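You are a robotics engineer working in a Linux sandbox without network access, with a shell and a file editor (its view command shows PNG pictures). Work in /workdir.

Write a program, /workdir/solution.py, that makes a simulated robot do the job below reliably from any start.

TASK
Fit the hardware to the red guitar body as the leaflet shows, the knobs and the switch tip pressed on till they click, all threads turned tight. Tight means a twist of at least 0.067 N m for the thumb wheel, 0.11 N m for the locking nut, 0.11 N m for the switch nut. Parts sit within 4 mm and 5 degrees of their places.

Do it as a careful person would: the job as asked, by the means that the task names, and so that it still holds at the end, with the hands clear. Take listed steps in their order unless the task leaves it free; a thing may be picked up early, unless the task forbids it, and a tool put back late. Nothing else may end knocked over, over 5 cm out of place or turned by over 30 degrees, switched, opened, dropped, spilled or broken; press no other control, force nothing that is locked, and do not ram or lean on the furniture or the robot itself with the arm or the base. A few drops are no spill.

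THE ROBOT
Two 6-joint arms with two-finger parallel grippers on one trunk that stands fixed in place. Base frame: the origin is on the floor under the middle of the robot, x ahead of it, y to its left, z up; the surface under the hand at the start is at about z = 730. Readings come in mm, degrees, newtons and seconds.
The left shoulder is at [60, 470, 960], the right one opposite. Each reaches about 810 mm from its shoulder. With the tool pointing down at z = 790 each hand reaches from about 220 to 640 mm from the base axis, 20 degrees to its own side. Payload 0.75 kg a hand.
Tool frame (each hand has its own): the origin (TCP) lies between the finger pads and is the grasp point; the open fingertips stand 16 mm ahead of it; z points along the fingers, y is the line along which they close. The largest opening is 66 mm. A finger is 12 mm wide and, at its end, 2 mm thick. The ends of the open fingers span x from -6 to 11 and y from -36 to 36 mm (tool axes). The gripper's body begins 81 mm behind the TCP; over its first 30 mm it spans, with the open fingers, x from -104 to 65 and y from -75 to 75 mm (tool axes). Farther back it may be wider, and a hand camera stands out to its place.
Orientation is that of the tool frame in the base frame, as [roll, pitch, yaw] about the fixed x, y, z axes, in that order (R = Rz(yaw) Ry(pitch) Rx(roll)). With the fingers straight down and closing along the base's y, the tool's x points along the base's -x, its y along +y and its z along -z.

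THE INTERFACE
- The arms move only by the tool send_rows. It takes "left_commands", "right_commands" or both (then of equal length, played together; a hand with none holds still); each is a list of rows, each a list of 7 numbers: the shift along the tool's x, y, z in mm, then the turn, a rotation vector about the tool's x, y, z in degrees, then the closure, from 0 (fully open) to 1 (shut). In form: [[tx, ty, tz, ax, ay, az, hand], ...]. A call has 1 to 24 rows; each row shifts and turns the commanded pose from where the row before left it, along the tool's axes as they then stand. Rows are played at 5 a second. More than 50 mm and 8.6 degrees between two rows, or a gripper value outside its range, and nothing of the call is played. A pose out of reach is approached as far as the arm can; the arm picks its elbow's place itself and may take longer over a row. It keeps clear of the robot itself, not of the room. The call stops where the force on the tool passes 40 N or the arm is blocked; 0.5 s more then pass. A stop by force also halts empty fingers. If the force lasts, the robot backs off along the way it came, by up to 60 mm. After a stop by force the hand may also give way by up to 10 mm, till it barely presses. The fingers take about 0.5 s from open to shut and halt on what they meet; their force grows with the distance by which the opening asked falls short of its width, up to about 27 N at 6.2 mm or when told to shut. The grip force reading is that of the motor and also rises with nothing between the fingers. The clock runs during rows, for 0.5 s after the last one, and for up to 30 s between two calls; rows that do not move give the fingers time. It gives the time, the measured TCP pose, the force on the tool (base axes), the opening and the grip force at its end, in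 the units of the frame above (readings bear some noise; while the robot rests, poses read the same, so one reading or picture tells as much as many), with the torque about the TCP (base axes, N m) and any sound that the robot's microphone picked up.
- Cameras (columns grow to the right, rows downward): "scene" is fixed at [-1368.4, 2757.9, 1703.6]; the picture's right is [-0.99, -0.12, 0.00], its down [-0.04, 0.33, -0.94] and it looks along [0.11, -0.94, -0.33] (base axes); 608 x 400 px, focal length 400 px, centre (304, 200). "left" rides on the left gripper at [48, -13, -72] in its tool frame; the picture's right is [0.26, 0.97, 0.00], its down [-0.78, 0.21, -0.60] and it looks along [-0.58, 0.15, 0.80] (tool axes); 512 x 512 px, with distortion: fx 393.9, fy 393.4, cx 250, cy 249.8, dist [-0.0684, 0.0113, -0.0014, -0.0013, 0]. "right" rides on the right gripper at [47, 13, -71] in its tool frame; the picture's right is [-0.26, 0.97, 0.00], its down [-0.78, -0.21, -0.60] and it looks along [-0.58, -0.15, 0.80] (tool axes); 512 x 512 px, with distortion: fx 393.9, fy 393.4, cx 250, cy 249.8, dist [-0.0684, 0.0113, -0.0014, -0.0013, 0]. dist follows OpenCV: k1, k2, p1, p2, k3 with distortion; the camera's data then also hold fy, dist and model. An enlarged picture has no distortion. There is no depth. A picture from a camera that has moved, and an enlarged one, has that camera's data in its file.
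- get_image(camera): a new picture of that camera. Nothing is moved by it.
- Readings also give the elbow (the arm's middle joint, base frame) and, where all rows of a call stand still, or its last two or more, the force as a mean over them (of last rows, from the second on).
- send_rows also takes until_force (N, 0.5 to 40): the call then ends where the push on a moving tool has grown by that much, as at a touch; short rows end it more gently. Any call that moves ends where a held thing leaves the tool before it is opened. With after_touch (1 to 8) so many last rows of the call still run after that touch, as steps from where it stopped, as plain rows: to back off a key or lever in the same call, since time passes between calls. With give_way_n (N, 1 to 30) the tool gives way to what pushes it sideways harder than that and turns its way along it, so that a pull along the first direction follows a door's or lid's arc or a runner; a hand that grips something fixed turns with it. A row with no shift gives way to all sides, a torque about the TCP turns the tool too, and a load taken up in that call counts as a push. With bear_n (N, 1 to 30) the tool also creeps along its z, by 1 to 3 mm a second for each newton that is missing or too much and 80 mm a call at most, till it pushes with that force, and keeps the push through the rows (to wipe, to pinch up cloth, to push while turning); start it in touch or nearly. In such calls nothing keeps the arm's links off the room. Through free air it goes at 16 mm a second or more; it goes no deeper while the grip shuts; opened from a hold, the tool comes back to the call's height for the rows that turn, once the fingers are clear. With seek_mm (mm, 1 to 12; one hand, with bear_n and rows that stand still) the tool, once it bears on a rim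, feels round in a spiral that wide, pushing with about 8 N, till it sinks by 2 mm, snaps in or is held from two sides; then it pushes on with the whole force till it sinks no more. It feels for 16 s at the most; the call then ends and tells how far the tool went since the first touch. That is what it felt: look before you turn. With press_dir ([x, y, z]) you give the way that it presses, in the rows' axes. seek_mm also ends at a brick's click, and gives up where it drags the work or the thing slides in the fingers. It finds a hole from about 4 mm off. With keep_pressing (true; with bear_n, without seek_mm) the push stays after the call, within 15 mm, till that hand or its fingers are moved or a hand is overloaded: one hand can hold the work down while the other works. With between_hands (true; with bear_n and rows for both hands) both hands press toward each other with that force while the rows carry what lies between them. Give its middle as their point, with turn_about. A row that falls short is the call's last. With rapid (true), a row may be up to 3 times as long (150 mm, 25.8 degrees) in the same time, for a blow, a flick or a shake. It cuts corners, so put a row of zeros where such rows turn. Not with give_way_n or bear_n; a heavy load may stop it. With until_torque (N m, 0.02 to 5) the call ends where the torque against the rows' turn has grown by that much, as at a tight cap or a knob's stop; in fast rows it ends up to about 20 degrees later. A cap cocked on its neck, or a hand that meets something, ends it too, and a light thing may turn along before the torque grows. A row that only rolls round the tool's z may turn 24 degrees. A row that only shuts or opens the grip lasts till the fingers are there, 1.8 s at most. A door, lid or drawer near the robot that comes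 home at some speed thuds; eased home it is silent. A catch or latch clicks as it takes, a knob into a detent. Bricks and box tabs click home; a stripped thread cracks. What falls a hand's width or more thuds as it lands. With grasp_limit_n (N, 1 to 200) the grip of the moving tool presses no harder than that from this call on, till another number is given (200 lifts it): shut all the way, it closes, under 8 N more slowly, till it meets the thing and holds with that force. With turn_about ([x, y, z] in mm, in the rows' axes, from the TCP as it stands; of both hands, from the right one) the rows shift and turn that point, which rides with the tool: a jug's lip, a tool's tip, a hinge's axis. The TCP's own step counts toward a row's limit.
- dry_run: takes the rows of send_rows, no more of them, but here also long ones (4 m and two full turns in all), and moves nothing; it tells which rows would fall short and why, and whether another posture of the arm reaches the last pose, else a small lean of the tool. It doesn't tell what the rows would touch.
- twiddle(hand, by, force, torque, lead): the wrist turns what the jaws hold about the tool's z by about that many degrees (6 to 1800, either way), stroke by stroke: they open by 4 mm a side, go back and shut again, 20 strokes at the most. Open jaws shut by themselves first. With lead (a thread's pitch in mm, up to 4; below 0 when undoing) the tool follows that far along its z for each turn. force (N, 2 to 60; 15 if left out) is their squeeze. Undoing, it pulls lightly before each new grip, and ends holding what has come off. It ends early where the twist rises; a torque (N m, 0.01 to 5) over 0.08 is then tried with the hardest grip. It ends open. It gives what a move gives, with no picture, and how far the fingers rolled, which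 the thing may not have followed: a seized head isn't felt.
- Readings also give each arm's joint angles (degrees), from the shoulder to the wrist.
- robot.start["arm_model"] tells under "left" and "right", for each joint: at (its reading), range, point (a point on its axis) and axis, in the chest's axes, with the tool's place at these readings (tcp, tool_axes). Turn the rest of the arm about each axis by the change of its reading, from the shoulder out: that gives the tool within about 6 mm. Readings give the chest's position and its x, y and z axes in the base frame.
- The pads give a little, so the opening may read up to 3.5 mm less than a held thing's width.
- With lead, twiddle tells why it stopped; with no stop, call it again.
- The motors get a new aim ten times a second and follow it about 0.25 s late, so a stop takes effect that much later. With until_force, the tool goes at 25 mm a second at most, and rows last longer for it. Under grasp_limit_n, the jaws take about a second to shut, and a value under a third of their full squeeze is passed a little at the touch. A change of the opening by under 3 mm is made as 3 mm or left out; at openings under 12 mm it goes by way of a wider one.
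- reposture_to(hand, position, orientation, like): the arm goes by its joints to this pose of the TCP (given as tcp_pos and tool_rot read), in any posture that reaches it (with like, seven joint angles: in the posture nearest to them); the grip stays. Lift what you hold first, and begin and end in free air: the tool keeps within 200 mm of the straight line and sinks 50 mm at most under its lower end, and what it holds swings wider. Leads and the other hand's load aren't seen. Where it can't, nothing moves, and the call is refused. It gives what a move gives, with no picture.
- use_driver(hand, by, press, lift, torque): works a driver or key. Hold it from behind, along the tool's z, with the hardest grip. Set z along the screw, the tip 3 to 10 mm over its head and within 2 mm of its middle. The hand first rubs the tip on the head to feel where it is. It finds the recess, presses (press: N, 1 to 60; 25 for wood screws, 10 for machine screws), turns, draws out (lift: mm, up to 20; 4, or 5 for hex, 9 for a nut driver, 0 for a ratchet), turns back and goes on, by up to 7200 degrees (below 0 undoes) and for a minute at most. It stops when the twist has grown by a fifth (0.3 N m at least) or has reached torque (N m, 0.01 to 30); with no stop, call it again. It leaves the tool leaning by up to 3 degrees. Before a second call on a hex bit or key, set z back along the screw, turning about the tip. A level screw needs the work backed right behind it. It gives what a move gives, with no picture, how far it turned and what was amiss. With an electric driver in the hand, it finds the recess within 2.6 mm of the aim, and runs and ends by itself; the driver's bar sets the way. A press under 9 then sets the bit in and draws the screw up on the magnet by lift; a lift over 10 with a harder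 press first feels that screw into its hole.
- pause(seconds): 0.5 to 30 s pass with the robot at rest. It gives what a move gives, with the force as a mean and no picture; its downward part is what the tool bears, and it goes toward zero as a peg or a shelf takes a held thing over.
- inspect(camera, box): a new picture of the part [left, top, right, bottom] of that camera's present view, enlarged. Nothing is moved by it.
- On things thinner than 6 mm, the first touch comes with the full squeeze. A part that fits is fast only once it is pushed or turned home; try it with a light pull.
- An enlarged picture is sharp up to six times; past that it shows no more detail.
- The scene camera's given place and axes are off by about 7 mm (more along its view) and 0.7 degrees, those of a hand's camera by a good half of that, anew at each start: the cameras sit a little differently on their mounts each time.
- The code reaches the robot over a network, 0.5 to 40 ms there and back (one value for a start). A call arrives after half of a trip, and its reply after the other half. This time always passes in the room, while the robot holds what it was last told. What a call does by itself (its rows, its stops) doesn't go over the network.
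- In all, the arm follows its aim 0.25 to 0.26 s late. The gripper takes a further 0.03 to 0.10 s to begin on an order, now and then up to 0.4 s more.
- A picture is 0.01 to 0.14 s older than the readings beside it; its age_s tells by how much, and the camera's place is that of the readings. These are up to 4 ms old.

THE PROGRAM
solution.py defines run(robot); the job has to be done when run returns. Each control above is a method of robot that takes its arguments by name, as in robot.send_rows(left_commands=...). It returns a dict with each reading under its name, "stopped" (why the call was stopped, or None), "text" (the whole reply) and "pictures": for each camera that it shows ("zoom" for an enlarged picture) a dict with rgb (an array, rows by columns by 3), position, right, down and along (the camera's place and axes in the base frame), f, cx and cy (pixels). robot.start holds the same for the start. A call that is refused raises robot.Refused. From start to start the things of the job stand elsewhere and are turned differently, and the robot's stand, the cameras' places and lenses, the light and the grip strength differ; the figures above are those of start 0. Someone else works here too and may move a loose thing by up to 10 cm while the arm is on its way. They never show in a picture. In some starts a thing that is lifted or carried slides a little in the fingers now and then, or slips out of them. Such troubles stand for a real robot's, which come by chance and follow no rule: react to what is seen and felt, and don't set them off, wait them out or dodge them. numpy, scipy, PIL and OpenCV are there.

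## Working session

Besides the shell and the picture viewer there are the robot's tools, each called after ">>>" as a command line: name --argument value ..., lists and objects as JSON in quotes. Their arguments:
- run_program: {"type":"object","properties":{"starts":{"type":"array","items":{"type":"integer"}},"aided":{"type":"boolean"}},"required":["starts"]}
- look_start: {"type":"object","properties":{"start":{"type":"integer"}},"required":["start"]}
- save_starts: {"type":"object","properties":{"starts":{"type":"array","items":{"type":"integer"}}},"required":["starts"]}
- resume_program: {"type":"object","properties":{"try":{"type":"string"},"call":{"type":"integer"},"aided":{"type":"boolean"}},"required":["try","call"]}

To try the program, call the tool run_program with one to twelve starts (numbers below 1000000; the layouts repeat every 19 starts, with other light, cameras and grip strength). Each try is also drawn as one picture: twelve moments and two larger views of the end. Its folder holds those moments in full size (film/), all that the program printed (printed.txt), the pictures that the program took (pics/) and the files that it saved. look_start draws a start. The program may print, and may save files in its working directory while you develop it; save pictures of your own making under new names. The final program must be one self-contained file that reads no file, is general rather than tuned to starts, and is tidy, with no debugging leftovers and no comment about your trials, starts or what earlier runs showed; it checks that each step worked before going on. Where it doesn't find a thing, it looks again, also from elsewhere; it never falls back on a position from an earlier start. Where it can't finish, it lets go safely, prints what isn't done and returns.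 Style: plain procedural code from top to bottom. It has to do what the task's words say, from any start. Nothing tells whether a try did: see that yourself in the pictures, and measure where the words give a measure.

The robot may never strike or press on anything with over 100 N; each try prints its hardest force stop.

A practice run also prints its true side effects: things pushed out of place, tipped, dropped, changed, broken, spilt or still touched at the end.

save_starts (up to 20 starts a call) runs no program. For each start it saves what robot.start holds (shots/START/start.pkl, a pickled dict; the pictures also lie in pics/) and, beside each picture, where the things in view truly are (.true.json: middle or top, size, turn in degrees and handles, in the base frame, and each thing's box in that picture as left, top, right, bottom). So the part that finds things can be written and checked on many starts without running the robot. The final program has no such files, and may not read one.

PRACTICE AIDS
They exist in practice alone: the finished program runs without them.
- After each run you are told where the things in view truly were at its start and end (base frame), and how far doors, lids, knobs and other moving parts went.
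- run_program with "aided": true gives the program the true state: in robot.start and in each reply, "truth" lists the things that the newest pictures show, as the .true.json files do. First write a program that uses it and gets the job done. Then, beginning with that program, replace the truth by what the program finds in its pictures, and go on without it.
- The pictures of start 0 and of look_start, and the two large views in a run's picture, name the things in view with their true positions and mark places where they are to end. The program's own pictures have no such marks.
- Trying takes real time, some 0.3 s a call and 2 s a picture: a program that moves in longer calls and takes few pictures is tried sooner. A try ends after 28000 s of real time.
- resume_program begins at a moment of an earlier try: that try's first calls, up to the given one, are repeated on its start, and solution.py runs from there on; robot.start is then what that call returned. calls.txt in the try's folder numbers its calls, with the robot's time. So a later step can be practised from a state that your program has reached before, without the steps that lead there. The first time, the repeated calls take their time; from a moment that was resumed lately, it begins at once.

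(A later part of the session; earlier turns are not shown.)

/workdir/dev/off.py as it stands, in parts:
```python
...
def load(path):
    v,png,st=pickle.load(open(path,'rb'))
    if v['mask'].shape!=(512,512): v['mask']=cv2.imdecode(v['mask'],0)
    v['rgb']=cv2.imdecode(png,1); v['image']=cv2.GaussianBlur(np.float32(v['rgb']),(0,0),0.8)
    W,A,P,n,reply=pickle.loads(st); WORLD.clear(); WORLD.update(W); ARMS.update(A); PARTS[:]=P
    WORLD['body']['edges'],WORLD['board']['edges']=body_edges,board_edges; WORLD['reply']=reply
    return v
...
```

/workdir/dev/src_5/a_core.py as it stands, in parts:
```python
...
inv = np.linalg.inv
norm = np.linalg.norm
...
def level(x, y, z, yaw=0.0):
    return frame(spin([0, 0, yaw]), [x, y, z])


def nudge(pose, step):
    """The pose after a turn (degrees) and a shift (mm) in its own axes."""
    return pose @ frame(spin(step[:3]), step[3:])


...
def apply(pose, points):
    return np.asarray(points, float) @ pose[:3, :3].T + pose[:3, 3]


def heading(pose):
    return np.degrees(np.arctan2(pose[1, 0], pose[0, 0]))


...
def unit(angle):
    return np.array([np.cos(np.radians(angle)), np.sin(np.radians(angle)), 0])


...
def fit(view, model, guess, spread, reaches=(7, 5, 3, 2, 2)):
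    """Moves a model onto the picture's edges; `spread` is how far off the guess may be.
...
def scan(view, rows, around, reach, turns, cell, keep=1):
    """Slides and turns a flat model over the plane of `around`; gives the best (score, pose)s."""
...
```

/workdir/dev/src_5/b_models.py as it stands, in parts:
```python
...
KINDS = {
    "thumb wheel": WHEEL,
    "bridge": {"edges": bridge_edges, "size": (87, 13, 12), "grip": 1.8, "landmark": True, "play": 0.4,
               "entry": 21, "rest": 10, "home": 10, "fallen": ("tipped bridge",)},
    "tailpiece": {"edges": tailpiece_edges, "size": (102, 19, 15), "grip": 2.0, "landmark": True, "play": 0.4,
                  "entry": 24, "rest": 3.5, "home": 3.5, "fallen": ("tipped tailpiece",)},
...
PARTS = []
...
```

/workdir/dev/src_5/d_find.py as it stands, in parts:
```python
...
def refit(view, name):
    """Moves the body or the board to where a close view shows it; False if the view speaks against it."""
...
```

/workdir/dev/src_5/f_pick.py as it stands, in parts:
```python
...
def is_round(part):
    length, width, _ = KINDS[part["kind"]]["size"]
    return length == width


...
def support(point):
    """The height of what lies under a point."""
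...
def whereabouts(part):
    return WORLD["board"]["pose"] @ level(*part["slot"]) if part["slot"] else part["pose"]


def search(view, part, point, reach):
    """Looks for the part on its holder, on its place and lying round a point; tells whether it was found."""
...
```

```bash
cd /workdir/dev; cat src/d_find.py src/z_dev.py; cat off.py t33.py t34.py ed.py sg.sh o13.py o21.py x32.py x25.py; cat build.sh
```

```text
# ------------------------------------------------------------------ finding the body and the board

# Hand, the spot on the thing that it looks at, distance, yaw and lean.
SURVEY = {
    "board": [("right", (0, 0), 320, 0, 0), ("right", (-50, 0), 260, 0, 0), ("right", (-70, 30), 200, 60, 0),
              ("right", (-60, -30), 200, -50, 0), ("right", (40, 0), 220, 0, 15)],
    "body": [("right", (-20, -70), 280, 40, 0), ("right", (-20, -90), 210, 85, 0), ("right", (-20, -80), 210, 10, 10),
             ("left", (-40, 20), 300, -30, 0), ("left", (-60, 50), 220, 10, 0), ("left", (-60, 30), 220, -80, 0),
             ("left", (-20, 10), 200, -45, 20)],
    "body near": [("right", (0, 0), 190, 30, 0), ("right", (-70, 40), 190, 75, 0), ("right", (-40, -90), 190, 45, 0),
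                  ("left", (-30, 40), 210, -70, 0), ("left", (-30, 30), 230, -25, 10)],
}


def sight(view, name, reach, swing, doubt=12):
    """Searches a view for the body or the board, and files what it finds; tells whether it did."""
    thing, best = WORLD[name], None
    around = levelled(thing["pose"], thing["z"])
    rows = thing["edges"](apply(inv(around), view["camera"][:3, 3]))
    for layer in [rows[rows[:, 2] < 5]] if name == "body" else [rows[rows[:, 2] > 8][::2], rows[rows[:, 2] == 0]]:
        for _, guess in scan(view, layer, around, reach, range(-swing, swing + 1, 3), 2.5, 3) if len(layer) else ():
            found = fit(view, thing["edges"], guess, [1.5, 1.5, 4, 10, 10, 6], (12, 9, 7, 5, 4, 3, 2, 2))
            if found["count"] > min(90, 0.6 * len(rows)) and found["share"] > (best["share"] if best else 0.62):
                best = found
    if best:
        note_sighting(view, name, best, doubt)
    return best is not None


def survey(name, round_name):
    """Looks at the body or the board from several sides, which also shows the arms' errors."""
    seen = []
    for hand, spot, distance, yaw, lean in SURVEY[round_name]:
        if name == "body":
            park(OTHER[hand])
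        travel(hand, viewpoint(hand, apply(WORLD[name]["pose"], [*spot, 0]), distance, yaw, lean))
        view = look(hand)
        if (seen and sight(view, name, 50, 9)) or sight(view, name, 150, 36):
            seen.append(hand)
    return all(seen.count(hand) >= 2 for hand, *_ in SURVEY[round_name])


def find_again(hand, name):
    """Finds the body or the board anew, as it may have been moved; tells whether it was seen."""
    thing = WORLD[name]
    park(OTHER[hand])
    ARMS[hand]["opening"] = FULL_OPENING
    for spot, distance, swing in (((-30, -10), 280, 0), ((-40, 30), 320, 35), ((-20, -40), 320, -35)):
        point = apply(thing["pose"], [*spot, 0])
        travel(hand, viewpoint(hand, point, distance, outward(hand, point) + swing, 10))
        if sight(look(hand), name, 140, 36, 4):
            return True
    return False


def refit(view, name):
    """Moves the body or the board to where a close view shows it; False if the view speaks against it."""
    thing, view, fits = WORLD[name], behind_held(view), []
    guess = nudge(stand_of(thing), difference(stand_of(thing), thing["pose"]) * [0, 0, 1, 1, 1, 0])
    for x, y in ((0, 0), (5, 0), (-5, 0), (0, 5), (0, -5), (10, 0), (-10, 0), (0, 10), (0, -10)):
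        fits.append(fit(view, thing["edges"], guess @ level(x, y, 0), [0.3, 0.3, 0.7, 4, 4, 1.5], (14, 10, 7, 5, 4, 3, 2, 2)))
        if fits[0]["share"] > 0.78 or fits[0]["count"] < 40:
            break
    found = max(fits, key=lambda found: found["share"] + 0.04 * (found is fits[0]))
    if found["count"] >= max(12, 6 * norm((found["pose"] - guess)[:2, 3])) and found["share"] > 0.55:
        thing["pose"] = found["pose"]
        return True
    return found["count"] < 12


# ================================================================== development only
import pickle, os, sys, time, traceback
np.set_printoptions(precision=2, suppress=True, linewidth=220)
DEV = {"n": 0, "k": 0, "log": None, "part": None, "depth": 0}
def dlog(*a):
    if DEV["log"] is None: DEV["log"] = open("dev.txt", "w")
    print(*a, file=DEV["log"]); DEV["log"].flush()
class Spy:
    def __init__(self, robot): self.r = robot; self.start = robot.start; self.Refused = robot.Refused
    def __getattr__(self, name):
        def f(**kw):
            r = getattr(self.r, name)(**kw); DEV["n"] += 1
            if "time_s" in r and "right_tcp_pos" in r:
                with open("calls.pkl", "ab") as fh: pickle.dump((DEV["n"], name, kw, {k: v for k, v in r.items() if k not in ("pictures", "truth")}), fh)
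                hs = [h for h in HANDS if h + "_commands" in kw or kw.get("hand") == h] or ["right"]
                ex = {k: v for k, v in r.items() if not (k.startswith(("left_", "right_", "chest")) or k in ("text", "pictures", "truth", "stopped", "time_s", "stops so far", "head pan, tilt") or k.startswith("stopped") or "allow a turn" in k)}
                odd = ex or (r["stopped"] and "until_torque" not in kw)
                dlog("%s%d %.0fs" % ("!" if odd else "#", DEV["n"], r["time_s"]), name if name != "send_rows" else "", {k: v for k, v in kw.items() if "commands" not in k} or "",
                     *["%s %s F%s Mz%s o%s/%s" % (h[0], r[h + "_tcp_pos"], r[h + "_wrist_force"], r[h + "_moment"][2], r[h + "_opening"], r[h + "_finger_force"]) for h in hs], r["stopped"] or "", ex or "")
            if "pictures" in r and name == "get_image": DEV["rgb"] = r["pictures"][kw["camera"]]["rgb"]
            if "truth" in r: DEV["truth"] = r["truth"]
            return r
        return f
_look, _fit, _begin, _push_down, _check_hold, _run = look, fit, begin, push_down, check_hold, run
def begin(robot): _begin(Spy(robot))
def truths():
    ts = DEV.get("truth") or []; return ts["things"] if isinstance(ts, dict) else ts
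def look(*a, **k):
    DEV["truth"] = None; v = _look(*a, **k); v["id"] = DEV["n"]
    pickle.dump(({**{k: x for k, x in v.items() if k not in ("image", "mask")}, "mask": cv2.imencode(".png", v["mask"])[1], "truth": truths()}, cv2.imencode(".jpg", DEV["rgb"], [1, 96, cv2.IMWRITE_JPEG_SAMPLING_FACTOR, cv2.IMWRITE_JPEG_SAMPLING_FACTOR_444])[1], state()), open("v%04d.pkl" % DEV["n"], "wb"))
    if DEV["part"]: dlog("  T%d" % DEV["n"], *["%s y%s t%s |" % (t["centre"], t.get("yaw"), t.get("tilt")) for t in truths() if t["name"].endswith(DEV["part"]["kind"])])
    return v
def fit(view, model, guess, spread, *a):
    f = _fit(view, model, guess, spread, *a)
    dlog("    f%04d" % view.get("id", 0), model.__name__[:-6], f["count"], "%.2f" % f["share"], difference(guess, f["pose"]), f["pose"][:3, 3], "%.1f" % heading(f["pose"]))
    return f
def push_down(hand, *a):
    p = ARMS[hand]["holds"]
    if p: show("over", inv(place_of(p, 0)) @ tool_pose(hand) @ p["in_tool"])
    r = _push_down(hand, *a)
    if p: show("down", inv(place_of(p, 0)) @ tool_pose(hand) @ p["in_tool"])
    return r
_settle = settle
def settle(hand, pose, tolerance, *a):
    n = DEV["n"]; r = _settle(hand, pose, tolerance, *a); dlog("      settle", tolerance, r, DEV["n"] - n, difference(pose, tool_pose(hand)), pose[:3, 3].round(), "%.0f" % stretch(hand, pose)); return r
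_regrip = regrip
def regrip(hand, part, *a):
    b = WORLD["body"]["pose"]; r = _regrip(hand, part, *a); dlog("      regrip", r, "%.0f" % part["turned"], (WORLD["body"]["pose"] - b)[:2, 3], (inv(tool_pose(hand)) @ seated_pose(part))[:3, 3]); return r
def check_hold(view, part):
    r = _check_hold(view, part); show("in tool", part["in_tool"]); return r
def traced(name):
    f = globals()[name]
    def g(*a, **k):
        if name == "install": DEV["part"] = a[0]; checkpoint("i%d" % [p is a[0] for p in PARTS].index(True))
        t = time.process_time(); n = DEV["n"]; r = f(*a, **k)
        dlog("=", name, *[x["kind"] if isinstance(x, dict) else x for x in a if isinstance(x, (str, dict))], "->", r, "calls %d-%d" % (n, DEV["n"]), "t=%.0f" % WORLD["reply"]["time_s"], "cpu %.1f" % (time.process_time() - t))
        if name in ("survey", "find_again"): T = WORLD[a[-1].split()[0]]["pose"]; dlog("      ", T[:3, 3], "%.1f" % heading(T), T[:2, 2] * 57.3, len(WORLD["stands"]))
        return r
    globals()[name] = g
for _n in "calibrate_camera survey find_again draw_body_near keep_body_clear find_part pick put_down top_side roll_over set_upright seat run_down pull_tight resume_turning press_from_above fasten in_place install".split(): traced(_n)
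def state():
    W = {k: v for k, v in WORLD.items() if k not in ("robot", "reply")}
    for k in ("body", "board"): W[k] = {a: b for a, b in W[k].items() if a != "edges"}
    return pickle.dumps((W, ARMS, PARTS, DEV["n"], {k: v for k, v in WORLD["reply"].items() if k not in ("pictures", "truth")}))
def checkpoint(name):
    open("ck_%s.pkl" % name, "wb").write(state()); dlog("== checkpoint", name, DEV["n"])
def restore(robot, blob):
    W, A, P, n, reply = pickle.loads(blob); WORLD.clear(); WORLD.update(W); ARMS.update(A); PARTS[:] = P; DEV["n"] = n
    WORLD["body"]["edges"], WORLD["board"]["edges"] = body_edges, board_edges
    WORLD["robot"], WORLD["reply"] = Spy(robot), reply
def zoom(hand, point, half, name):
    v = {"camera": tool_pose(hand) @ ARMS[hand]["mount"], "f": 394, "fy": 394, "cx": 250, "cy": 250, "dist": [0] * 5}
    u = np.clip(project(v, v["camera"], np.asarray(point, float)), half, 511 - half).astype(int)
    p = WORLD["robot"].inspect(camera=hand, box=[int(x) for x in (u[0] - half, u[1] - half, u[0] + half, u[1] + half)])["pictures"]["zoom"]
    cv2.imwrite(name + ".png", p["rgb"][:, :, ::-1])
def show(tag, T): dlog("      ", tag, T[:3, 3], T[:3, 2] * 57.3)
def watch(point, hand="left", dist=240, lean=38):
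    P = viewpoint(hand, np.asarray(point, float), dist, outward(hand, point), lean)
    glide(hand, [within_reach(hand, raised(P, 60)), P])
# offline helpers: load the sources and a saved view
import glob,pickle,cv2,numpy as np
src="".join(open(f).read() for f in sorted(glob.glob('/workdir/dev/src/[a-y]_*.py')))
dlog=print; exec(src)
np.set_printoptions(precision=2,suppress=True,linewidth=200)
def load(path):
    v,png,st=pickle.load(open(path,'rb'))
    if v['mask'].shape!=(512,512): v['mask']=cv2.imdecode(v['mask'],0)
    v['rgb']=cv2.imdecode(png,1); v['image']=cv2.GaussianBlur(np.float32(v['rgb']),(0,0),0.8)
    W,A,P,n,reply=pickle.loads(st); WORLD.clear(); WORLD.update(W); ARMS.update(A); PARTS[:]=P
    WORLD['body']['edges'],WORLD['board']['edges']=body_edges,board_edges; WORLD['reply']=reply
    return v
def draw(view,model,pose,scale=1,box=None):
    C=inv(pose)@view['camera']; E=model(C[:3,3]); E=E[in_sight(view,C,E[:,:3])]
    im=np.ascontiguousarray(view['rgb'][:,:,::-1]); x0=y0=0
    if box is not None: x0,y0,x1,y1=box; im=im[y0:y1,x0:x1]
    im=cv2.resize(im,None,fx=scale,fy=scale,interpolation=cv2.INTER_CUBIC)
    if len(E):
        u,n=edge_normals(view,C,E); d,ok=nearest_edges(view,E,u,n,2); ok&=np.abs(d)<1.2
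        for q,k in zip((u-[x0,y0]+.5)*scale-.5,ok): cv2.circle(im,(int(q[0]*16),int(q[1]*16)),16,(0,220,0) if k else (255,0,255),-1,cv2.LINE_AA,4)
    return im
def calls(run):
    out=[]; fh=open('/workdir/runs/%s/calls.pkl'%run,'rb')
    while True:
        try: out.append(pickle.load(fh))
        except EOFError: return out
def plot(x,y,title='',c=None,lines=False,size=(400,300)):
    im=np.full((size[1],size[0],3),255,np.uint8); x,y=np.asarray(x,float),np.asarray(y,float)
    lo=np.array([x.min(),y.min()]); sp=np.array([np.ptp(x),np.ptp(y)])+1e-9
    f=lambda a,b:(int(35+(a-lo[0])/sp[0]*(size[0]-45)),int(size[1]-20-(b-lo[1])/sp[1]*(size[1]-40)))
    for k in (0,1):
        st=10**np.floor(np.log10(sp[k]/3)); st*=1 if sp[k]/st<8 else 2 if sp[k]/st<16 else 5
        for t in np.arange(np.ceil(lo[k]/st),(lo[k]+sp[k])/st)*st:
            p=f(t,lo[1]) if k==0 else f(lo[0],t); q=f(t,lo[1]+sp[1]) if k==0 else f(lo[0]+sp[0],t)
            cv2.line(im,p,q,(220,)*3); cv2.putText(im,'%g'%round(t,4),(p[0]-8,p[1]+14) if k==0 else (1,p[1]+4),0,.35,(0,0,0))
    c=np.arange(len(x)) if c is None else np.asarray(c,float); col=cv2.applyColorMap(np.uint8(255*(c-c.min())/(np.ptp(c)+1e-9))[:,None],cv2.COLORMAP_JET)[:,0]
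    for i in range(len(x)):
        cv2.circle(im,f(x[i],y[i]),2,tuple(map(int,col[i])),-1)
        if lines and i: cv2.line(im,f(x[i-1],y[i-1]),f(x[i],y[i]),(150,)*3)
    cv2.putText(im,title,(40,13),0,.45,(0,0,0)); return im
def grid(ims,cols,out='/workdir/pics/m1.png'):
    ims=list(ims)
    while len(ims)%cols: ims.append(np.zeros_like(ims[0]))
    cv2.imwrite(out,np.vstack([np.hstack(ims[i:i+cols]) for i in range(0,len(ims),cols)]))
from off import *
import sys
# search for each lying kind in the saved views; prints what is found
def trial(run,n,kind,idx):
    v=load('../runs/%s/v%04d.pkl'%(run,n)); part={**PARTS[idx],'kind':kind}
    T=[t for t in v['truth'] if t['name']==PARTS[idx]['kind'] or t['name']=='guitar '+PARTS[idx]['kind']]
    if not T: return None
    t=T[0]; p=np.array(t['centre'],float); p[2]=support(p)
    shares=[]; global fit
    ok=search(v,part,p,150)
    e=norm(part['pose'][:2,3]-p[:2]-[4,3])
    return t['tilt'], ('-' if not ok else 'ok' if e<9 else 'WRONG%s'%part['pose'][:3,3].round())
if __name__=='__main__':
  for s,idx in ((4,6),(6,7),(8,6),(11,7)):
    run='057_start%d'%s
    for f in sorted(glob.glob('../runs/%s/v*.pkl'%run)):
        n=int(f[-8:-4])
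        if n<100: continue
        v=load(f)
        if ARMS['left']['holds'] or v['tool'][2,3]<870: continue
        r=[trial(run,n,k,idx) for k in (PARTS[idx]['kind'],'tipped pickup','upturned pickup')]
        if r[0]: print(s,n,v['hand'][0],'t%d'%r[0][0],*[x[1] for x in r])
from off import *
import re
def fits(run,model,lo=0.75):
    out={}
    for l in open('../runs/%s/dev.txt'%run):
        m=re.match(r'    f(\d+) (\S+) (\d+) ([\d.]+) \[(.*?)\] \[(.*?)\] (\S+)',l)
        if m and m.group(2)==model and float(m.group(4))>lo and int(m.group(3))>40:
            n=int(m.group(1)); p=np.array(m.group(6).split(),float)
            if p[2]>700 and (n not in out or float(m.group(4))>out[n][0]): out[n]=(float(m.group(4)),level(*p,float(m.group(7))))
    return out
def rect(v,pose,z,hx=58,hy=18,s=3):
    X,Y=np.meshgrid(np.arange(-hx,hx,1/s),np.arange(hy,-hy,-1/s))
    P=apply(pose,np.stack([X,Y,0*X+z],-1)); return np.ascontiguousarray(sample(v['rgb'],project(v,v['camera'],P))[:,:,::-1])
if __name__=='__main__':
    ims=[]
    for run,lo,hi,z in (('055_start53',180,205,11.5),('056_start55',300,330,11.5),('058_start73',295,320,11.5),('066_start114',341,392,17.5),('058_start78',330,420,17.5),('058_start79',300,400,17.5),('055_start45',100,400,17.5)):
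        for n,(sh,pose) in fits(run,'<l').items():
            if lo<=n<=hi:
                v=load('../runs/%s/v%04d.pkl'%(run,n)); im=rect(v,pose,z); cv2.putText(im,'%s %d d%.0f'%(run[2:],n,norm(v['camera'][:3,3]-pose[:3,3])),(2,10),0,.4,(255,0,255),1); ims.append(im)
    print(len(ims)); grid(ims[:40],4)
def sub(f,a,b,n=1):
    f='/workdir/dev/src/'+f; s=open(f).read(); assert s.count(a)>=1,(f,a); open(f,'w').write(s.replace(a,b) if n==0 else s.replace(a,b,n))
def fn(f,name,new):
    """replace a whole top-level function"""
    import re
    f='/workdir/dev/src/'+f; s=open(f).read(); m=re.search(r'^def %s\(.*?(?=\n\n\n|\Z)'%name,s,re.S|re.M); assert m,name
    tail='\n' if m.end()==len(s) else ''
    open(f,'w').write(s[:m.start()]+new.strip('\n')+tail+s[m.end():])
#!/bin/bash
# sg.sh run from to [fits per view]: compact log with truth and the first fits
W=140 ./seg.sh $1 $2 $3 1 | awk -v k=${4:-2} '/^ f/{c++; if(c>k) next} !/^ f/{c=0} {print}' | sed 's/the commanded pose is now.*//; s/ calls [0-9-]* t=.*//' | cut -c1-${W:-105}
from off import *
import sys
def views(run, ns):
    ims=[]
    for n in ns:
        v=load('../runs/%s/v%04d.pkl'%(run,n)); im=np.ascontiguousarray(v['rgb'][:,:,::-1]); cv2.putText(im,'%s %d'%(run,n),(4,14),0,.5,(255,0,255),1); ims.append(im)
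    return ims
if __name__=='__main__':
    ims=[]
    for a in sys.argv[1:]:
        run,ns=a.split(':'); ims+=views(run,[int(n) for n in ns.split(',')])
    grid(ims,min(3,len(ims)))
from off import *
import sys
# zoom on a named thing: run:n,n:name
ims=[]
for a in sys.argv[1:]:
    run,ns,name=a.split(':')
    for n in ns.split(','):
        v=load('../runs/%s/v%04d.pkl'%(run,int(n)))
        T=[t for t in v['truth'] if name in t['name']]
        if not T: continue
        t=max(T,key=lambda t:t.get('tilt') or 0); p=np.array(t['centre'])
        c=project(v,v['camera'],p); h=int(min((max(t['size'])*0.5+16)*394/norm(p-v['camera'][:3,3]),255)); c=np.clip(c,h,512-h).astype(int)
        im=cv2.resize(v['rgb'][c[1]-h:c[1]+h,c[0]-h:c[0]+h,::-1],(384,384),interpolation=cv2.INTER_CUBIC); cv2.putText(im,'%s %s t%s'%(run[4:],n,t.get('tilt')),(4,14),0,.5,(255,0,255),1); ims.append(im)
grid(ims,min(4,len(ims)))
# full job; in some starts a part is first laid the wrong way up
def lay_at(hand, part, pose):
    travel(hand, within_reach(hand, raised(carrying(hand, part, pose), 30)))
    travel(hand, within_reach(hand, raised(carrying(hand, part, pose), 5), 600))
    if ARMS[hand]["holds"]: push_down(hand, 5.5, 4); let_go(hand, part)
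def sabotage(part):
    real = part["kind"]; KINDS["roll " + real] = {**KINDS[real], "grip": min(12, KINDS[real]["grip"] + 3), "tilt": 64}
    p = {**part, "kind": "roll " + real}
    if not find_part(p): return
    home = p["pose"]; park("right")
    if plan_grasp("left", p)[1] > 15 and not (pick("left", p) and put_down("left", p, -60) and find_part(p)): part["pose"] = p["pose"]; return
    park("right")
    if pick("left", p):
        roll_over("left", p, -1); p = {**p, "kind": KINDS[real]["fallen"][-1]}
        if "pickup" in real and find_part(p):
            park("right"); s = top_side("left", p)
            if pick("left", p): roll_over("left", p, -s); p = {**p, "kind": "upturned pickup"}
        if find_part(p):
            park("right")
            if pick("left", p):
                home = level(330, 175, 730, -30) if "pickup" not in real else home
                lay_at("left", p, home); p["pose"] = home
    part["pose"] = p["pose"]; dlog("XX sabotaged")
_install = install
def install(part):
    h = int(abs(WORLD["robot"].start["left_tcp_pos"][0]) * 10) % 7
    i = [p is part for p in PARTS].index(True)
    if (h, i) in ((0, 7), (1, 3), (2, 6)): DEV["part"] = part; dlog("XX sabotage", i); sabotage(part)
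    return _install(part)
def run(robot):
    restore(robot, BLOB)
    part=PARTS[16]; DEV["part"]=part; part["pose"]=whereabouts(part)
    if fetch(part) and seat("right",part):
        checkpoint("seated")
        bear_down("right",20,9); look("right")
        for a in (15,15,15,-60,-15,-15):
            if WORLD["clicks"]: break
            roll("right",a,5); dlog("rolled",a); look("right")
        let_go("right",part); in_place("right",part)
#!/bin/bash
# build.sh [experiment.py [checkpoint.pkl]] ; with "final" the plain program
cd /workdir/dev
if [ "$1" = final ]; then cat src/[a-y]_*.py > ../solution.py; exit; fi
cat src/[a-z]_*.py > ../solution.py
if [ -n "$2" ]; then python3 -c "
import base64,sys,pickle,zlib;b=open('$2','rb').read();print('BLOB=__import__(\"zlib\").decompress(__import__(\"base64\").b64decode(\"'+base64.b64encode(zlib.compress(b)).decode()+'\"))');print('call',pickle.loads(b)[3],file=sys.stderr)" >> ../solution.py; fi
cat $1 >> ../solution.py
python3 -m pyflakes ../solution.py 2>/dev/null | grep -v "redefin\|imported but"; python3 -m py_compile ../solution.py
```

```bash
cd /workdir/dev; rm -f ../pics/m1.png; python3 o13.py 066_start103:656,658 066_start104:840,842 066_start106:810,812; python3 summ.py 066 | cut -c1-260 | head -60
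```

```text
066_start100  
066_start101  
066_start102 2:brg[pick-280] 7:cpu[SLIP<thud>755 put_down-755] 9:ring[SLIP861 seat-862 find+864] 
066_start103 6:opu FAIL[SLIP620 pick-621 SLIP654 seat-654 find-664 find-674 pick-680 find-691 find-701 pick-714 find-724 find-734 pick-740 find-751 pick-764 find-774 +13] 
066_start104 6:opu[F637 again+641] 7:cpu[SLIP731 pick-732] 10:ring FAIL[SLIP<thud>838 seat-838 find-848 set_upright-848] 
066_start105  
066_start106 6:opu[SLIP652 pick-653] 9:ring[SLIP<thud>808 seat-808 find+814] 10:ring FAIL[pick-848 again+850 find-860 set_upright-860] 
066_start107 3:tail[SLIP367 pick-368 SLIP404 seat-404] 6:opu[SLIP688 pick-689] 
066_start108  
066_start109 2:brg[pick-272 R279 again+309] 6:opu[F663 again+667 F676 again+680] 
066_start114 3:tail[SLIP330 put_down-330 find-340 find-374] 
066_start118  
```

View /workdir/pics/m1.png

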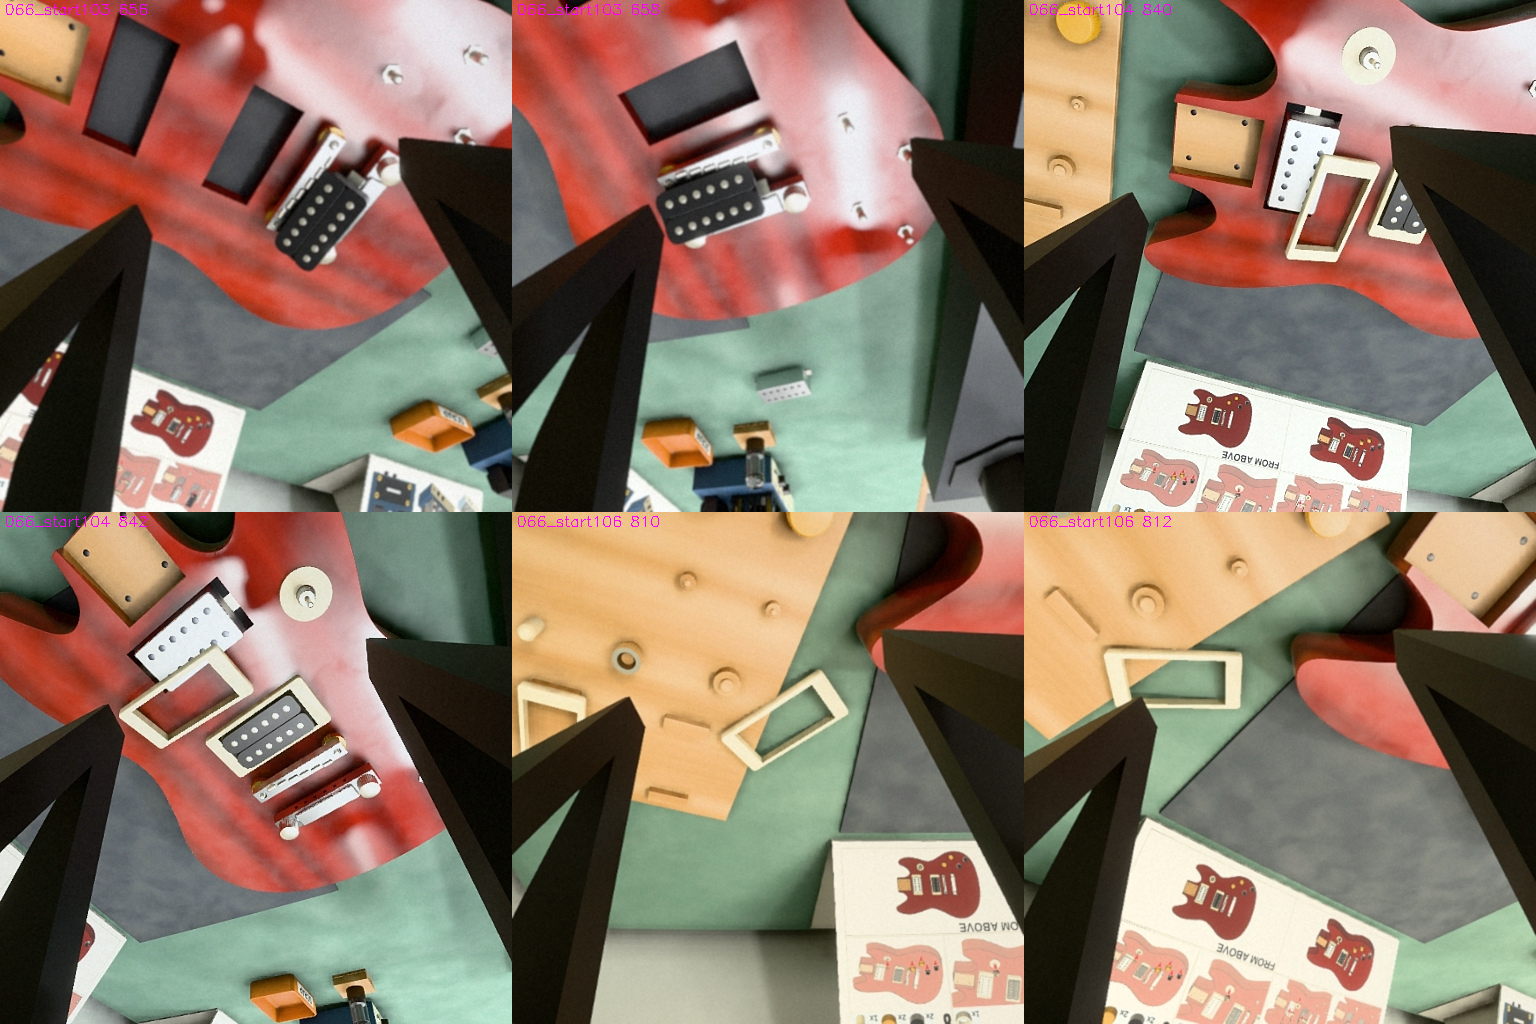

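```bash
cd /workdir/dev; cat t25.py; ls ../runs | tr '\n' ' ' | cut -c1-3000; df -h /workdir | tail -1
```

```text
import sys,glob,re,numpy as np
# slips and slides
for d in sorted(sum([glob.glob('../runs/%s*'%a) for a in sys.argv[1:]],[])):
    try: L=open(d+'/dev.txt').read().split('\n')
    except: continue
    idx=None; hist=[]; n=0; out=[]
    for k,l in enumerate(L):
        if l.startswith('== checkpoint i'): idx=int(l.split()[2][1:]); hist=[]
        m=re.match(r'[#!](\d+) ',l)
        if m: n=int(m.group(1))
        m=re.match(r'  T(\d+)',l)
        if m: n=int(m.group(1))
        if l.startswith('= pick') or l.startswith('= put_down'): 
            if l.startswith('= put_down'): hist=[]
        m=re.match(r'\s+in tool \[(.*?)\] \[(.*?)\]',l)
        if m:
            p=np.array(m.group(1).split(),float); a=np.array(m.group(2).split(),float)
            if hist and (np.abs(p-hist[-1][0]).max()>2 or np.abs(a-hist[-1][1]).max()>5): out.append('i%s@%d slide %s %s'%(idx,n,(p-hist[-1][0]).round(1),(a-hist[-1][1])[:2].round()))
            hist.append((p,a))
        if l.startswith('!') and 'left the tool' in l:
            nxt=[x for x in L[k:k+30] if x.startswith('  T') and '[' in x]
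            out.append('i%s@%d SLIP %s last %s -> %s'%(idx,n,re.search(r'row \d+',l).group(0),hist[-1][0] if hist else None,nxt[0].strip()[:70] if nxt else ''))
            hist=[]
    if out: print(d[8:]); [print('    ',o) for o in out[:4]]
002_start1 003_start0 004_start0 005_start0 006_start1 007_start1 008_start3 009_start3 010_start3 011_start3 012_start3 013_start3 014_start3 015_start3 016_start3 017_start3 018_start3 019_start2 020_start4 020_start5 020_start6 021_start6 022_start6 023_start6 024_start4 024_start6 025_start6 026_start6 027_start6 028_start6 029_start6 030_start6 031_start6 032_start6 033_start6 034_start6 035_start6 036_start6 037_start6 038_start6 039_start6 040_start6 041_start7 042_start16 042_start4 042_start7 043_start4 043_start5 044_start10 044_start13 044_start16 044_start4 044_start5 044_start7 044_start8 044_start9 045_start10 045_start16 045_start4 045_start5 045_start7 045_start8 046_start7 047_start10 047_start13 047_start4 047_start5 047_start7 047_start9 048_start10 048_start13 048_start16 048_start4 048_start5 048_start7 048_start8 048_start9 049_start8 050_start0 050_start1 050_start10 050_start11 050_start12 050_start14 050_start15 050_start17 050_start18 050_start2 050_start3 050_start6 051_start12 051_start14 051_start15 052_start14 053_start12 053_start14 053_start18 053_start19 053_start20 053_start23 053_start24 053_start26 053_start27 053_start28 053_start32 053_start35 054_start12 054_start19 054_start20 054_start23 054_start27 054_start41 054_start43 054_start45 054_start49 054_start53 054_start55 054_start56 055_start27 055_start45 055_start53 056_start12 056_start20 056_start27 056_start45 056_start53 056_start55 056_start59 056_start61 056_start63 056_start66 056_start68 056_start71 057_start11 057_start4 057_start6 057_start8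 058_start45 058_start73 058_start74 058_start75 058_start76 058_start77 058_start78 058_start79 058_start81 058_start82 058_start84 058_start86 060_start15 060_start4 060_start75 061_start15 061_start75 062_start75 063_start75 065_start15 065_start3 065_start75 066_start100 066_start101 066_start102 066_start103 066_start104 066_start105 066_start106 066_start107 066_start108 066_start109 066_start114 066_start118 
/dev/vda        252G   12G   70G  15% /
```

```bash
cd /workdir/dev; cat > t35.py <<'E'
from off import *
import re,sys
# every slip: part, height of the hand, how it lay afterwards (aided runs)
for d in sorted(glob.glob('../runs/05*')+glob.glob('../runs/066*')+glob.glob('../runs/04[48]*')):
    try: L=open(d+'/dev.txt').read().split('\n')
    except: continue
    idx=None
    for k,l in enumerate(L):
        if l.startswith('== checkpoint i'): idx=int(l.split()[2][1:])
        if l.startswith('!') and 'left the tool' in l:
            n=int(l[1:].split()[0]); m=re.search(r' ([lr]) \[(.*?)\]',l)
            nxt=[x for x in L[k:k+60] if x.startswith('  T') and '[' in x]
            print(d[8:],'i%s'%idx,n,m.group(1),m.group(2),re.search(r'row \d+',l).group(0),'thud' if 'thud' in l else '',nxt[0].strip()[:90] if nxt else '')
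E
python3 t35.py
```

```text
044_start9 i3 305 r 335.8, 17.9, 827.4 row 7  T307 [333.0, 18.0, 789.0] y-88.0 t1 |
048_start5 i2 283 l 344.0, 69.5, 830.2 row 8  T284 [343.0, 74.0, 784.0] y-141.0 t1 |
050_start2 i3 346 l 709.7, 396.2, 862.3 row 4  T348 [709.0, 402.0, 737.0] y-104.0 t0 |
051_start12 i8 240 r 284.7, -180.4, 797.1 row 2  T243 [298.0, -149.0, 778.0] y-41.0 t1 |
051_start12 i8 259 r 294.2, -166.9, 812.5 row 6  T261 [276.0, -152.0, 778.0] y-4.0 t1 |
053_start12 i4 542 r 397.0, 0.1, 818.7 row 1  
053_start14 i2 291 l 642.6, 254.7, 782.6 row 8  T292 [640.0, 263.0, 736.0] y93.0 t90 |
053_start19 i4 508 r 385.6, -8.6, 851.8 row 8  T509 [375.0, -7.0, 802.0] y-63.0 t1 |
053_start19 i4 522 r 378.8, -9.9, 877.5 row 2  T524 [375.0, -15.0, 802.0] y-62.0 t1 |
053_start19 i4 536 r 381.5, -11.7, 863.3 row 4  T538 [376.0, -22.0, 802.0] y-55.0 t1 |
053_start19 i4 557 r 383.6, -24.7, 877.4 row 3  T559 [376.0, -28.0, 802.0] y-54.0 t1 |
053_start19 i4 572 r 384.2, -33.1, 894.0 row 3  T574 [376.0, -35.0, 802.0] y-58.0 t1 |
053_start19 i4 615 r 377.2, -43.9, 843.4 row 4  T617 [375.0, -43.0, 802.0] y-56.0 t1 |
053_start19 i4 638 r 377.3, -53.5, 838.4 row 4  T640 [375.0, -48.0, 802.0] y-55.0 t1 |
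053_start19 i4 651 r 384.0, -53.5, 885.8 row 3  T653 [375.0, -54.0, 802.0] y-57.0 t1 |
053_start19 i4 672 r 381.1, -59.4, 900.4 row 4  T674 [375.0, -62.0, 802.0] y-59.0 t1 |
053_start19 i4 685 r 382.4, -67.1, 896.2 row 3  T687 [374.0, -68.0, 802.0] y-58.0 t1 |
053_start19 i4 698 r 380.6, -72.5, 896.8 row 3  
053_start24 i6 675 r 346.1, 22.4, 876.4 row 4  T677 [333.0, 64.0, 790.0] y-34.0 t1 |
053_start27 i5 516 r 398.1, -194.1, 896.6 row 12  T518 [414.0, -246.0, 774.0] y-79.0 t91 |
053_start27 i5 531 r 386.0, -4.4, 843.3 row 4  T533 [378.0, -4.0, 800.0] y-61.0 t1 |
053_start27 i5 542 r 376.9, -3.7, 849.0 row 8  T543 [375.0, -8.0, 800.0] y-61.0 t1 |
053_start27 i5 558 r 377.7, -8.1, 848.2 row 8  T559 [375.0, -12.0, 800.0] y-61.0 t1 |
053_start27 i5 570 r 377.9, -10.9, 846.5 row 8  T571 [375.0, -12.0, 800.0] y-61.0 t1 |
053_start27 i5 584 r 375.8, -18.1, 835.6 row 4  T586 [375.0, -19.0, 800.0] y-62.0 t1 |
053_start27 i5 595 r 377.8, -17.8, 847.7 row 8  T596 [375.0, -19.0, 800.0] y-62.0 t1 |
053_start27 i5 607 r 378.6, -18.0, 844.9 row 8  T608 [375.0, -19.0, 800.0] y-62.0 t1 |
053_start27 i5 621 r 378.7, -17.1, 877.5 row 3  T623 [375.0, -19.0, 800.0] y-62.0 t1 |
053_start27 i5 633 r 376.5, -19.2, 846.6 row 8  T634 [375.0, -19.0, 800.0] y-62.0 t1 |
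053_start27 i5 646 r 377.2, -19.0, 847.2 row 8  T647 [375.0, -19.0, 800.0] y-62.0 t1 |
053_start27 i5 660 r 377.1, -20.7, 849.1 row 8  T661 [375.0, -19.0, 800.0] y-62.0 t1 |
053_start27 i5 672 r 376.1, -19.4, 845.6 row 8  T673 [375.0, -18.0, 800.0] y-61.0 t1 |
054_start41 i4 406 r 394.3, 5.0, 832.0 row 4  T408 [394.0, 4.0, 807.0] y-53.0 t1 |
055_start45 i2 141 l 345.7, 71.3, 830.9 row 8  T142 [339.0, 69.0, 784.0] y-140.0 t1 |
055_start53 i3 273 l 345.1, 77.1, 868.6 row 5  T280 [364.0, 78.0, 786.0] y-138.0 t1 |
056_start27 i2 302 r 347.6, 62.8, 823.9 row 8  T303 [346.0, 61.0, 784.0] y-35.0 t1 |
056_start27 i6 678 r 346.8, 17.5, 878.2 row 4  T680 [330.0, 56.0, 790.0] y-31.0 t1 |
056_start45 i7 735 l 382.2, 289.0, 864.2 row 5  T737 [337.0, 405.0, 742.0] y138.0 t180 |
056_start53 i6 680 r 337.9, 74.6, 846.8 row 8  T681 [340.0, 69.0, 790.0] y-30.0 t1 |
056_start55 i2 300 r 358.9, -55.5, 902.1 row 12  T302 [348.0, -22.0, 787.0] y42.0 t92 |
056_start59 i2 283 l 684.9, 245.2, 783.1 row 8  T284 [699.0, 253.0, 736.0] y-62.0 t0 |
056_start59 i3 425 r 347.7, 66.5, 826.8 row 8  T426 [348.0, 60.0, 786.0] y-34.0 t1 |
056_start59 i9 879 r 363.6, -92.1, 841.5 row 6  T880 [367.0, -101.0, 782.0] y-79.0 t1 | [672.0, -493.0, 749.0] y-103.0 t0 |
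056_start61 i4 555 r 393.9, -0.3, 813.2 row 1  T560 [382.0, -6.0, 801.0] y-31.0 t1 |
058_start45 i7 751 r 343.5, 64.9, 845.5 row 8  T752 [344.0, 65.0, 790.0] y-35.0 t1 |
058_start73 i2 292 l 557.3, 303.5, 779.5 row 8  T293 [562.0, 289.0, 736.0] y120.0 t90 |
058_start76 i7 733 l 362.7, 242.0, 796.2 row 8  T734 [359.0, 239.0, 742.0] y-64.0 t0 |
058_start77 i2 307 r 356.4, -0.9, 889.9 row 6  T309 [350.0, 31.0, 784.0] y-46.0 t1 |
058_start81 i9 1011 r 475.4, -220.3, 881.4 row 8  T1013 [509.0, -283.0, 761.0] y-132.0 t89 | [595.0, -458.0, 749.0] y-92.0 t0 |
066_start102 i7 755 l 376.0, 244.1, 866.0 row 7 thud 
066_start102 i9 861 r 369.9, -93.8, 809.9 row 2  
066_start103 i6 620 l 502.8, 270.6, 795.9 row 7  
066_start103 i6 654 r 359.1, -71.1, 897.0 row 8  
066_start104 i7 731 r 342.4, 55.2, 843.5 row 8  
066_start104 i10 838 r 393.7, -194.3, 887.0 row 16 thud 
066_start106 i6 652 l 479.4, 261.6, 798.6 row 8  
066_start106 i9 808 r 544.6, -326.6, 875.9 row 7 thud 
066_start107 i3 367 l 349.2, 60.8, 830.6 row 8  
066_start107 i3 404 r 350.8, 30.1, 889.3 row 5  
066_start107 i6 688 l 477.2, 262.5, 795.4 row 8  
066_start114 i3 330 l 715.9, 257.1, 857.0 row 6  
```

```bash
cd /workdir/dev; cat > t36.py <<'E'
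from off import *
import sys,time
def tilt(p): return np.degrees(np.arccos(min(p[2,2],1)))
def askew(v,part,point,reach=150):
    kind=KINDS[part['kind']]; refit(v,'body'); out=[]
    for z in sorted({round(support(point + r * unit(a)), -1) for r in (0, reach / 2, reach) for a in range(0, 360, 30)}):
      for dz in (5,22):
        around=level(*point[:2],z+dz); rows=kind['edges'](apply(inv(around),v['camera'][:3,3]))
        for sc,g in scan(v,rows,around,reach,[0] if is_round(part) else range(-88,91,4),1.5,4):
            for roll in (0,-14,14):
                f=fit(v,kind['edges'],nudge(g,[roll,0,0,0,0,0]),[8,8,4,8,8,12],(10,7,5,3,2,2))
                out.append((f['share'],f['count']/len(rows),sc,z+dz,roll,f['pose']))
    out.sort(key=lambda o:-o[0]*(o[1]>0.6))
    return out
if __name__=='__main__':
  for run,ns,idx in (('066_start103',(656,658,660,662,664),6),('066_start104',(840,842,844,846,848),10),('066_start106',(810,812,814),9)):
    for n in ns:
        v=load('../runs/%s/v%04d.pkl'%(run,n)); part=PARTS[idx]; t=time.time()
        p=whereabouts(part)[:3,3].copy(); p[2]=support(p); out=askew(v,part,p)
        print(run,n,'%.1fs'%(time.time()-t)); seen=[]
        for o in out:
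            if o[1]<0.6: continue
            if len(seen)>=3 and any(norm(o[5][:2,3]-s)<15 for s in seen): continue
            seen.append(o[5][:2,3]); print('    %.2f %.2f sc%.2f z%d r%d'%o[:5],o[5][:3,3].round(),'h%.0f'%heading(o[5]),(np.degrees(np.arcsin(o[5][2,:2]))).round())
            if len(seen)>=4: break
E
python3 t36.py
```

```text
066_start103 656 1.6s
    0.98 1.15 sc0.27 z785 r14 [371. -19. 790.] h5 [ 8. 28.]
    0.98 1.15 sc0.30 z802 r14 [370. -20. 791.] h5 [ 7. 28.]
    0.97 1.15 sc0.27 z785 r0 [371. -20. 789.] h5 [ 8. 26.]
    0.68 1.00 sc0.23 z785 r0 [348. -27. 792.] h4 [ 4. 21.]
066_start103 658 1.6s
    0.98 0.99 sc0.40 z802 r14 [370. -22. 791.] h5 [ 7. 23.]
    0.98 0.98 sc0.35 z785 r0 [370. -23. 790.] h5 [ 8. 22.]
    0.98 0.98 sc0.40 z802 r0 [370. -24. 791.] h5 [ 7. 21.]
    0.92 0.70 sc0.30 z802 r14 [391. -24. 796.] h3 [ 9. 19.]
066_start103 660 1.3s
    0.93 0.77 sc0.31 z785 r0 [372. -20. 787.] h5 [ 8. 25.]
    0.91 0.78 sc0.31 z802 r0 [371. -20. 788.] h5 [ 7. 25.]
    0.77 0.83 sc0.28 z785 r0 [363. -28. 790.] h2 [12. 14.]
    0.57 0.98 sc0.25 z802 r14 [349. -35. 796.] h3 [10.  7.]
066_start103 662 1.7s
    1.00 1.00 sc0.31 z785 r14 [369. -23. 792.] h6 [ 6. 24.]
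    0.99 1.00 sc0.39 z802 r0 [369. -23. 793.] h6 [ 6. 23.]
    0.99 1.00 sc0.39 z802 r14 [368. -23. 793.] h6 [ 6. 24.]
    0.64 1.00 sc0.38 z785 r-14 [371. -47. 787.] h8 [ 3. 10.]
066_start103 664 1.9s
    0.96 1.15 sc0.15 z775 r0 [373. -17. 788.] h4 [ 8. 30.]
    0.96 1.15 sc0.37 z802 r14 [369. -20. 793.] h6 [ 6. 30.]
    0.96 1.15 sc0.15 z775 r-14 [373. -17. 789.] h4 [ 8. 29.]
    0.84 1.00 sc0.37 z802 r14 [346. -59. 825.] h14 [-4.  0.]
066_start104 840 1.1s
    0.91 1.00 sc0.42 z785 r0 [ 415. -148.  777.] h9 [  2. -16.]
    0.91 1.00 sc0.42 z785 r-14 [ 415. -148.  777.] h9 [  2. -16.]
    0.91 1.00 sc0.63 z752 r0 [ 416. -147.  775.] h9 [  3. -16.]
    0.82 0.60 sc0.34 z752 r0 [395. -81. 765.] h30 [-34.  17.]
066_start104 842 1.1s
    0.89 1.00 sc0.61 z752 r0 [ 415. -148.  777.] h9 [  3. -16.]
    0.89 1.00 sc0.61 z752 r-14 [ 415. -148.  777.] h9 [  3. -17.]
    0.89 1.00 sc0.61 z752 r14 [ 415. -147.  777.] h9 [  3. -16.]
    0.69 1.00 sc0.50 z735 r0 [383. -75. 744.] h16 [-4. 18.]
066_start104 844 1.1s
    0.82 0.63 sc0.51 z735 r14 [ 415. -146.  764.] h11 [-4. -8.]
    0.76 0.69 sc0.31 z735 r14 [ 423. -133.  730.] h12 [-5. 17.]
    0.76 0.73 sc0.32 z735 r-14 [400. -61. 696.] h14 [-0.  3.]
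    0.63 0.71 sc0.38 z752 r-14 [ 399. -150.  770.] h10 [ -0. -11.]
066_start104 846 1.1s
    0.81 0.71 sc0.34 z735 r0 [376. -74. 741.] h15 [-3. 20.]
    0.81 0.71 sc0.25 z752 r0 [376. -74. 742.] h16 [-4. 20.]
    0.81 0.71 sc0.25 z752 r-14 [376. -74. 742.] h16 [-5. 18.]
    0.76 0.72 sc0.36 z785 r14 [362. -80. 748.] h7 [15. 26.]
066_start104 848 1.2s
    0.93 1.00 sc0.33 z735 r0 [ 426. -141.  766.] h8 [  4. -14.]
    0.93 1.00 sc0.52 z752 r-14 [ 425. -142.  769.] h9 [  3. -14.]
    0.93 1.00 sc0.43 z785 r0 [ 421. -144.  774.] h9 [  2. -16.]
    0.64 1.00 sc0.33 z752 r-14 [ 465. -123.  739.] h13 [-12.  10.]
066_start106 810 1.7s
    0.95 1.00 sc0.70 z735 r0 [ 580. -326.  737.] h-54 [ 6. -7.]
    0.95 1.00 sc0.70 z735 r14 [ 580. -326.  737.] h-54 [ 6. -7.]
    0.95 1.00 sc0.45 z752 r0 [ 580. -326.  737.] h-54 [ 5. -7.]
    0.72 1.00 sc0.26 z735 r-14 [ 600. -332.  717.] h-44 [-12.  -1.]
066_start106 812 1.7s
    0.95 0.92 sc0.53 z745 r-14 [ 580. -326.  737.] h-54 [ 5. -7.]
    0.94 0.92 sc0.66 z735 r-14 [ 580. -326.  737.] h-54 [ 6. -7.]
    0.94 0.92 sc0.39 z752 r-14 [ 580. -326.  737.] h-54 [ 5. -7.]
    0.64 0.87 sc0.36 z735 r-14 [ 595. -340.  732.] h-53 [ 3. -5.]
066_start106 814 1.7s
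    0.99 1.00 sc0.33 z802 r14 [ 590. -509.  749.] h-18 [-1.  1.]
    0.94 0.79 sc0.61 z735 r-14 [ 580. -325.  737.] h-54 [ 6. -7.]
    0.94 0.79 sc0.38 z762 r0 [ 580. -325.  737.] h-54 [ 6. -7.]
    0.65 0.97 sc0.34 z802 r-14 [ 570. -494.  766.] h-12 [11.  7.]
```

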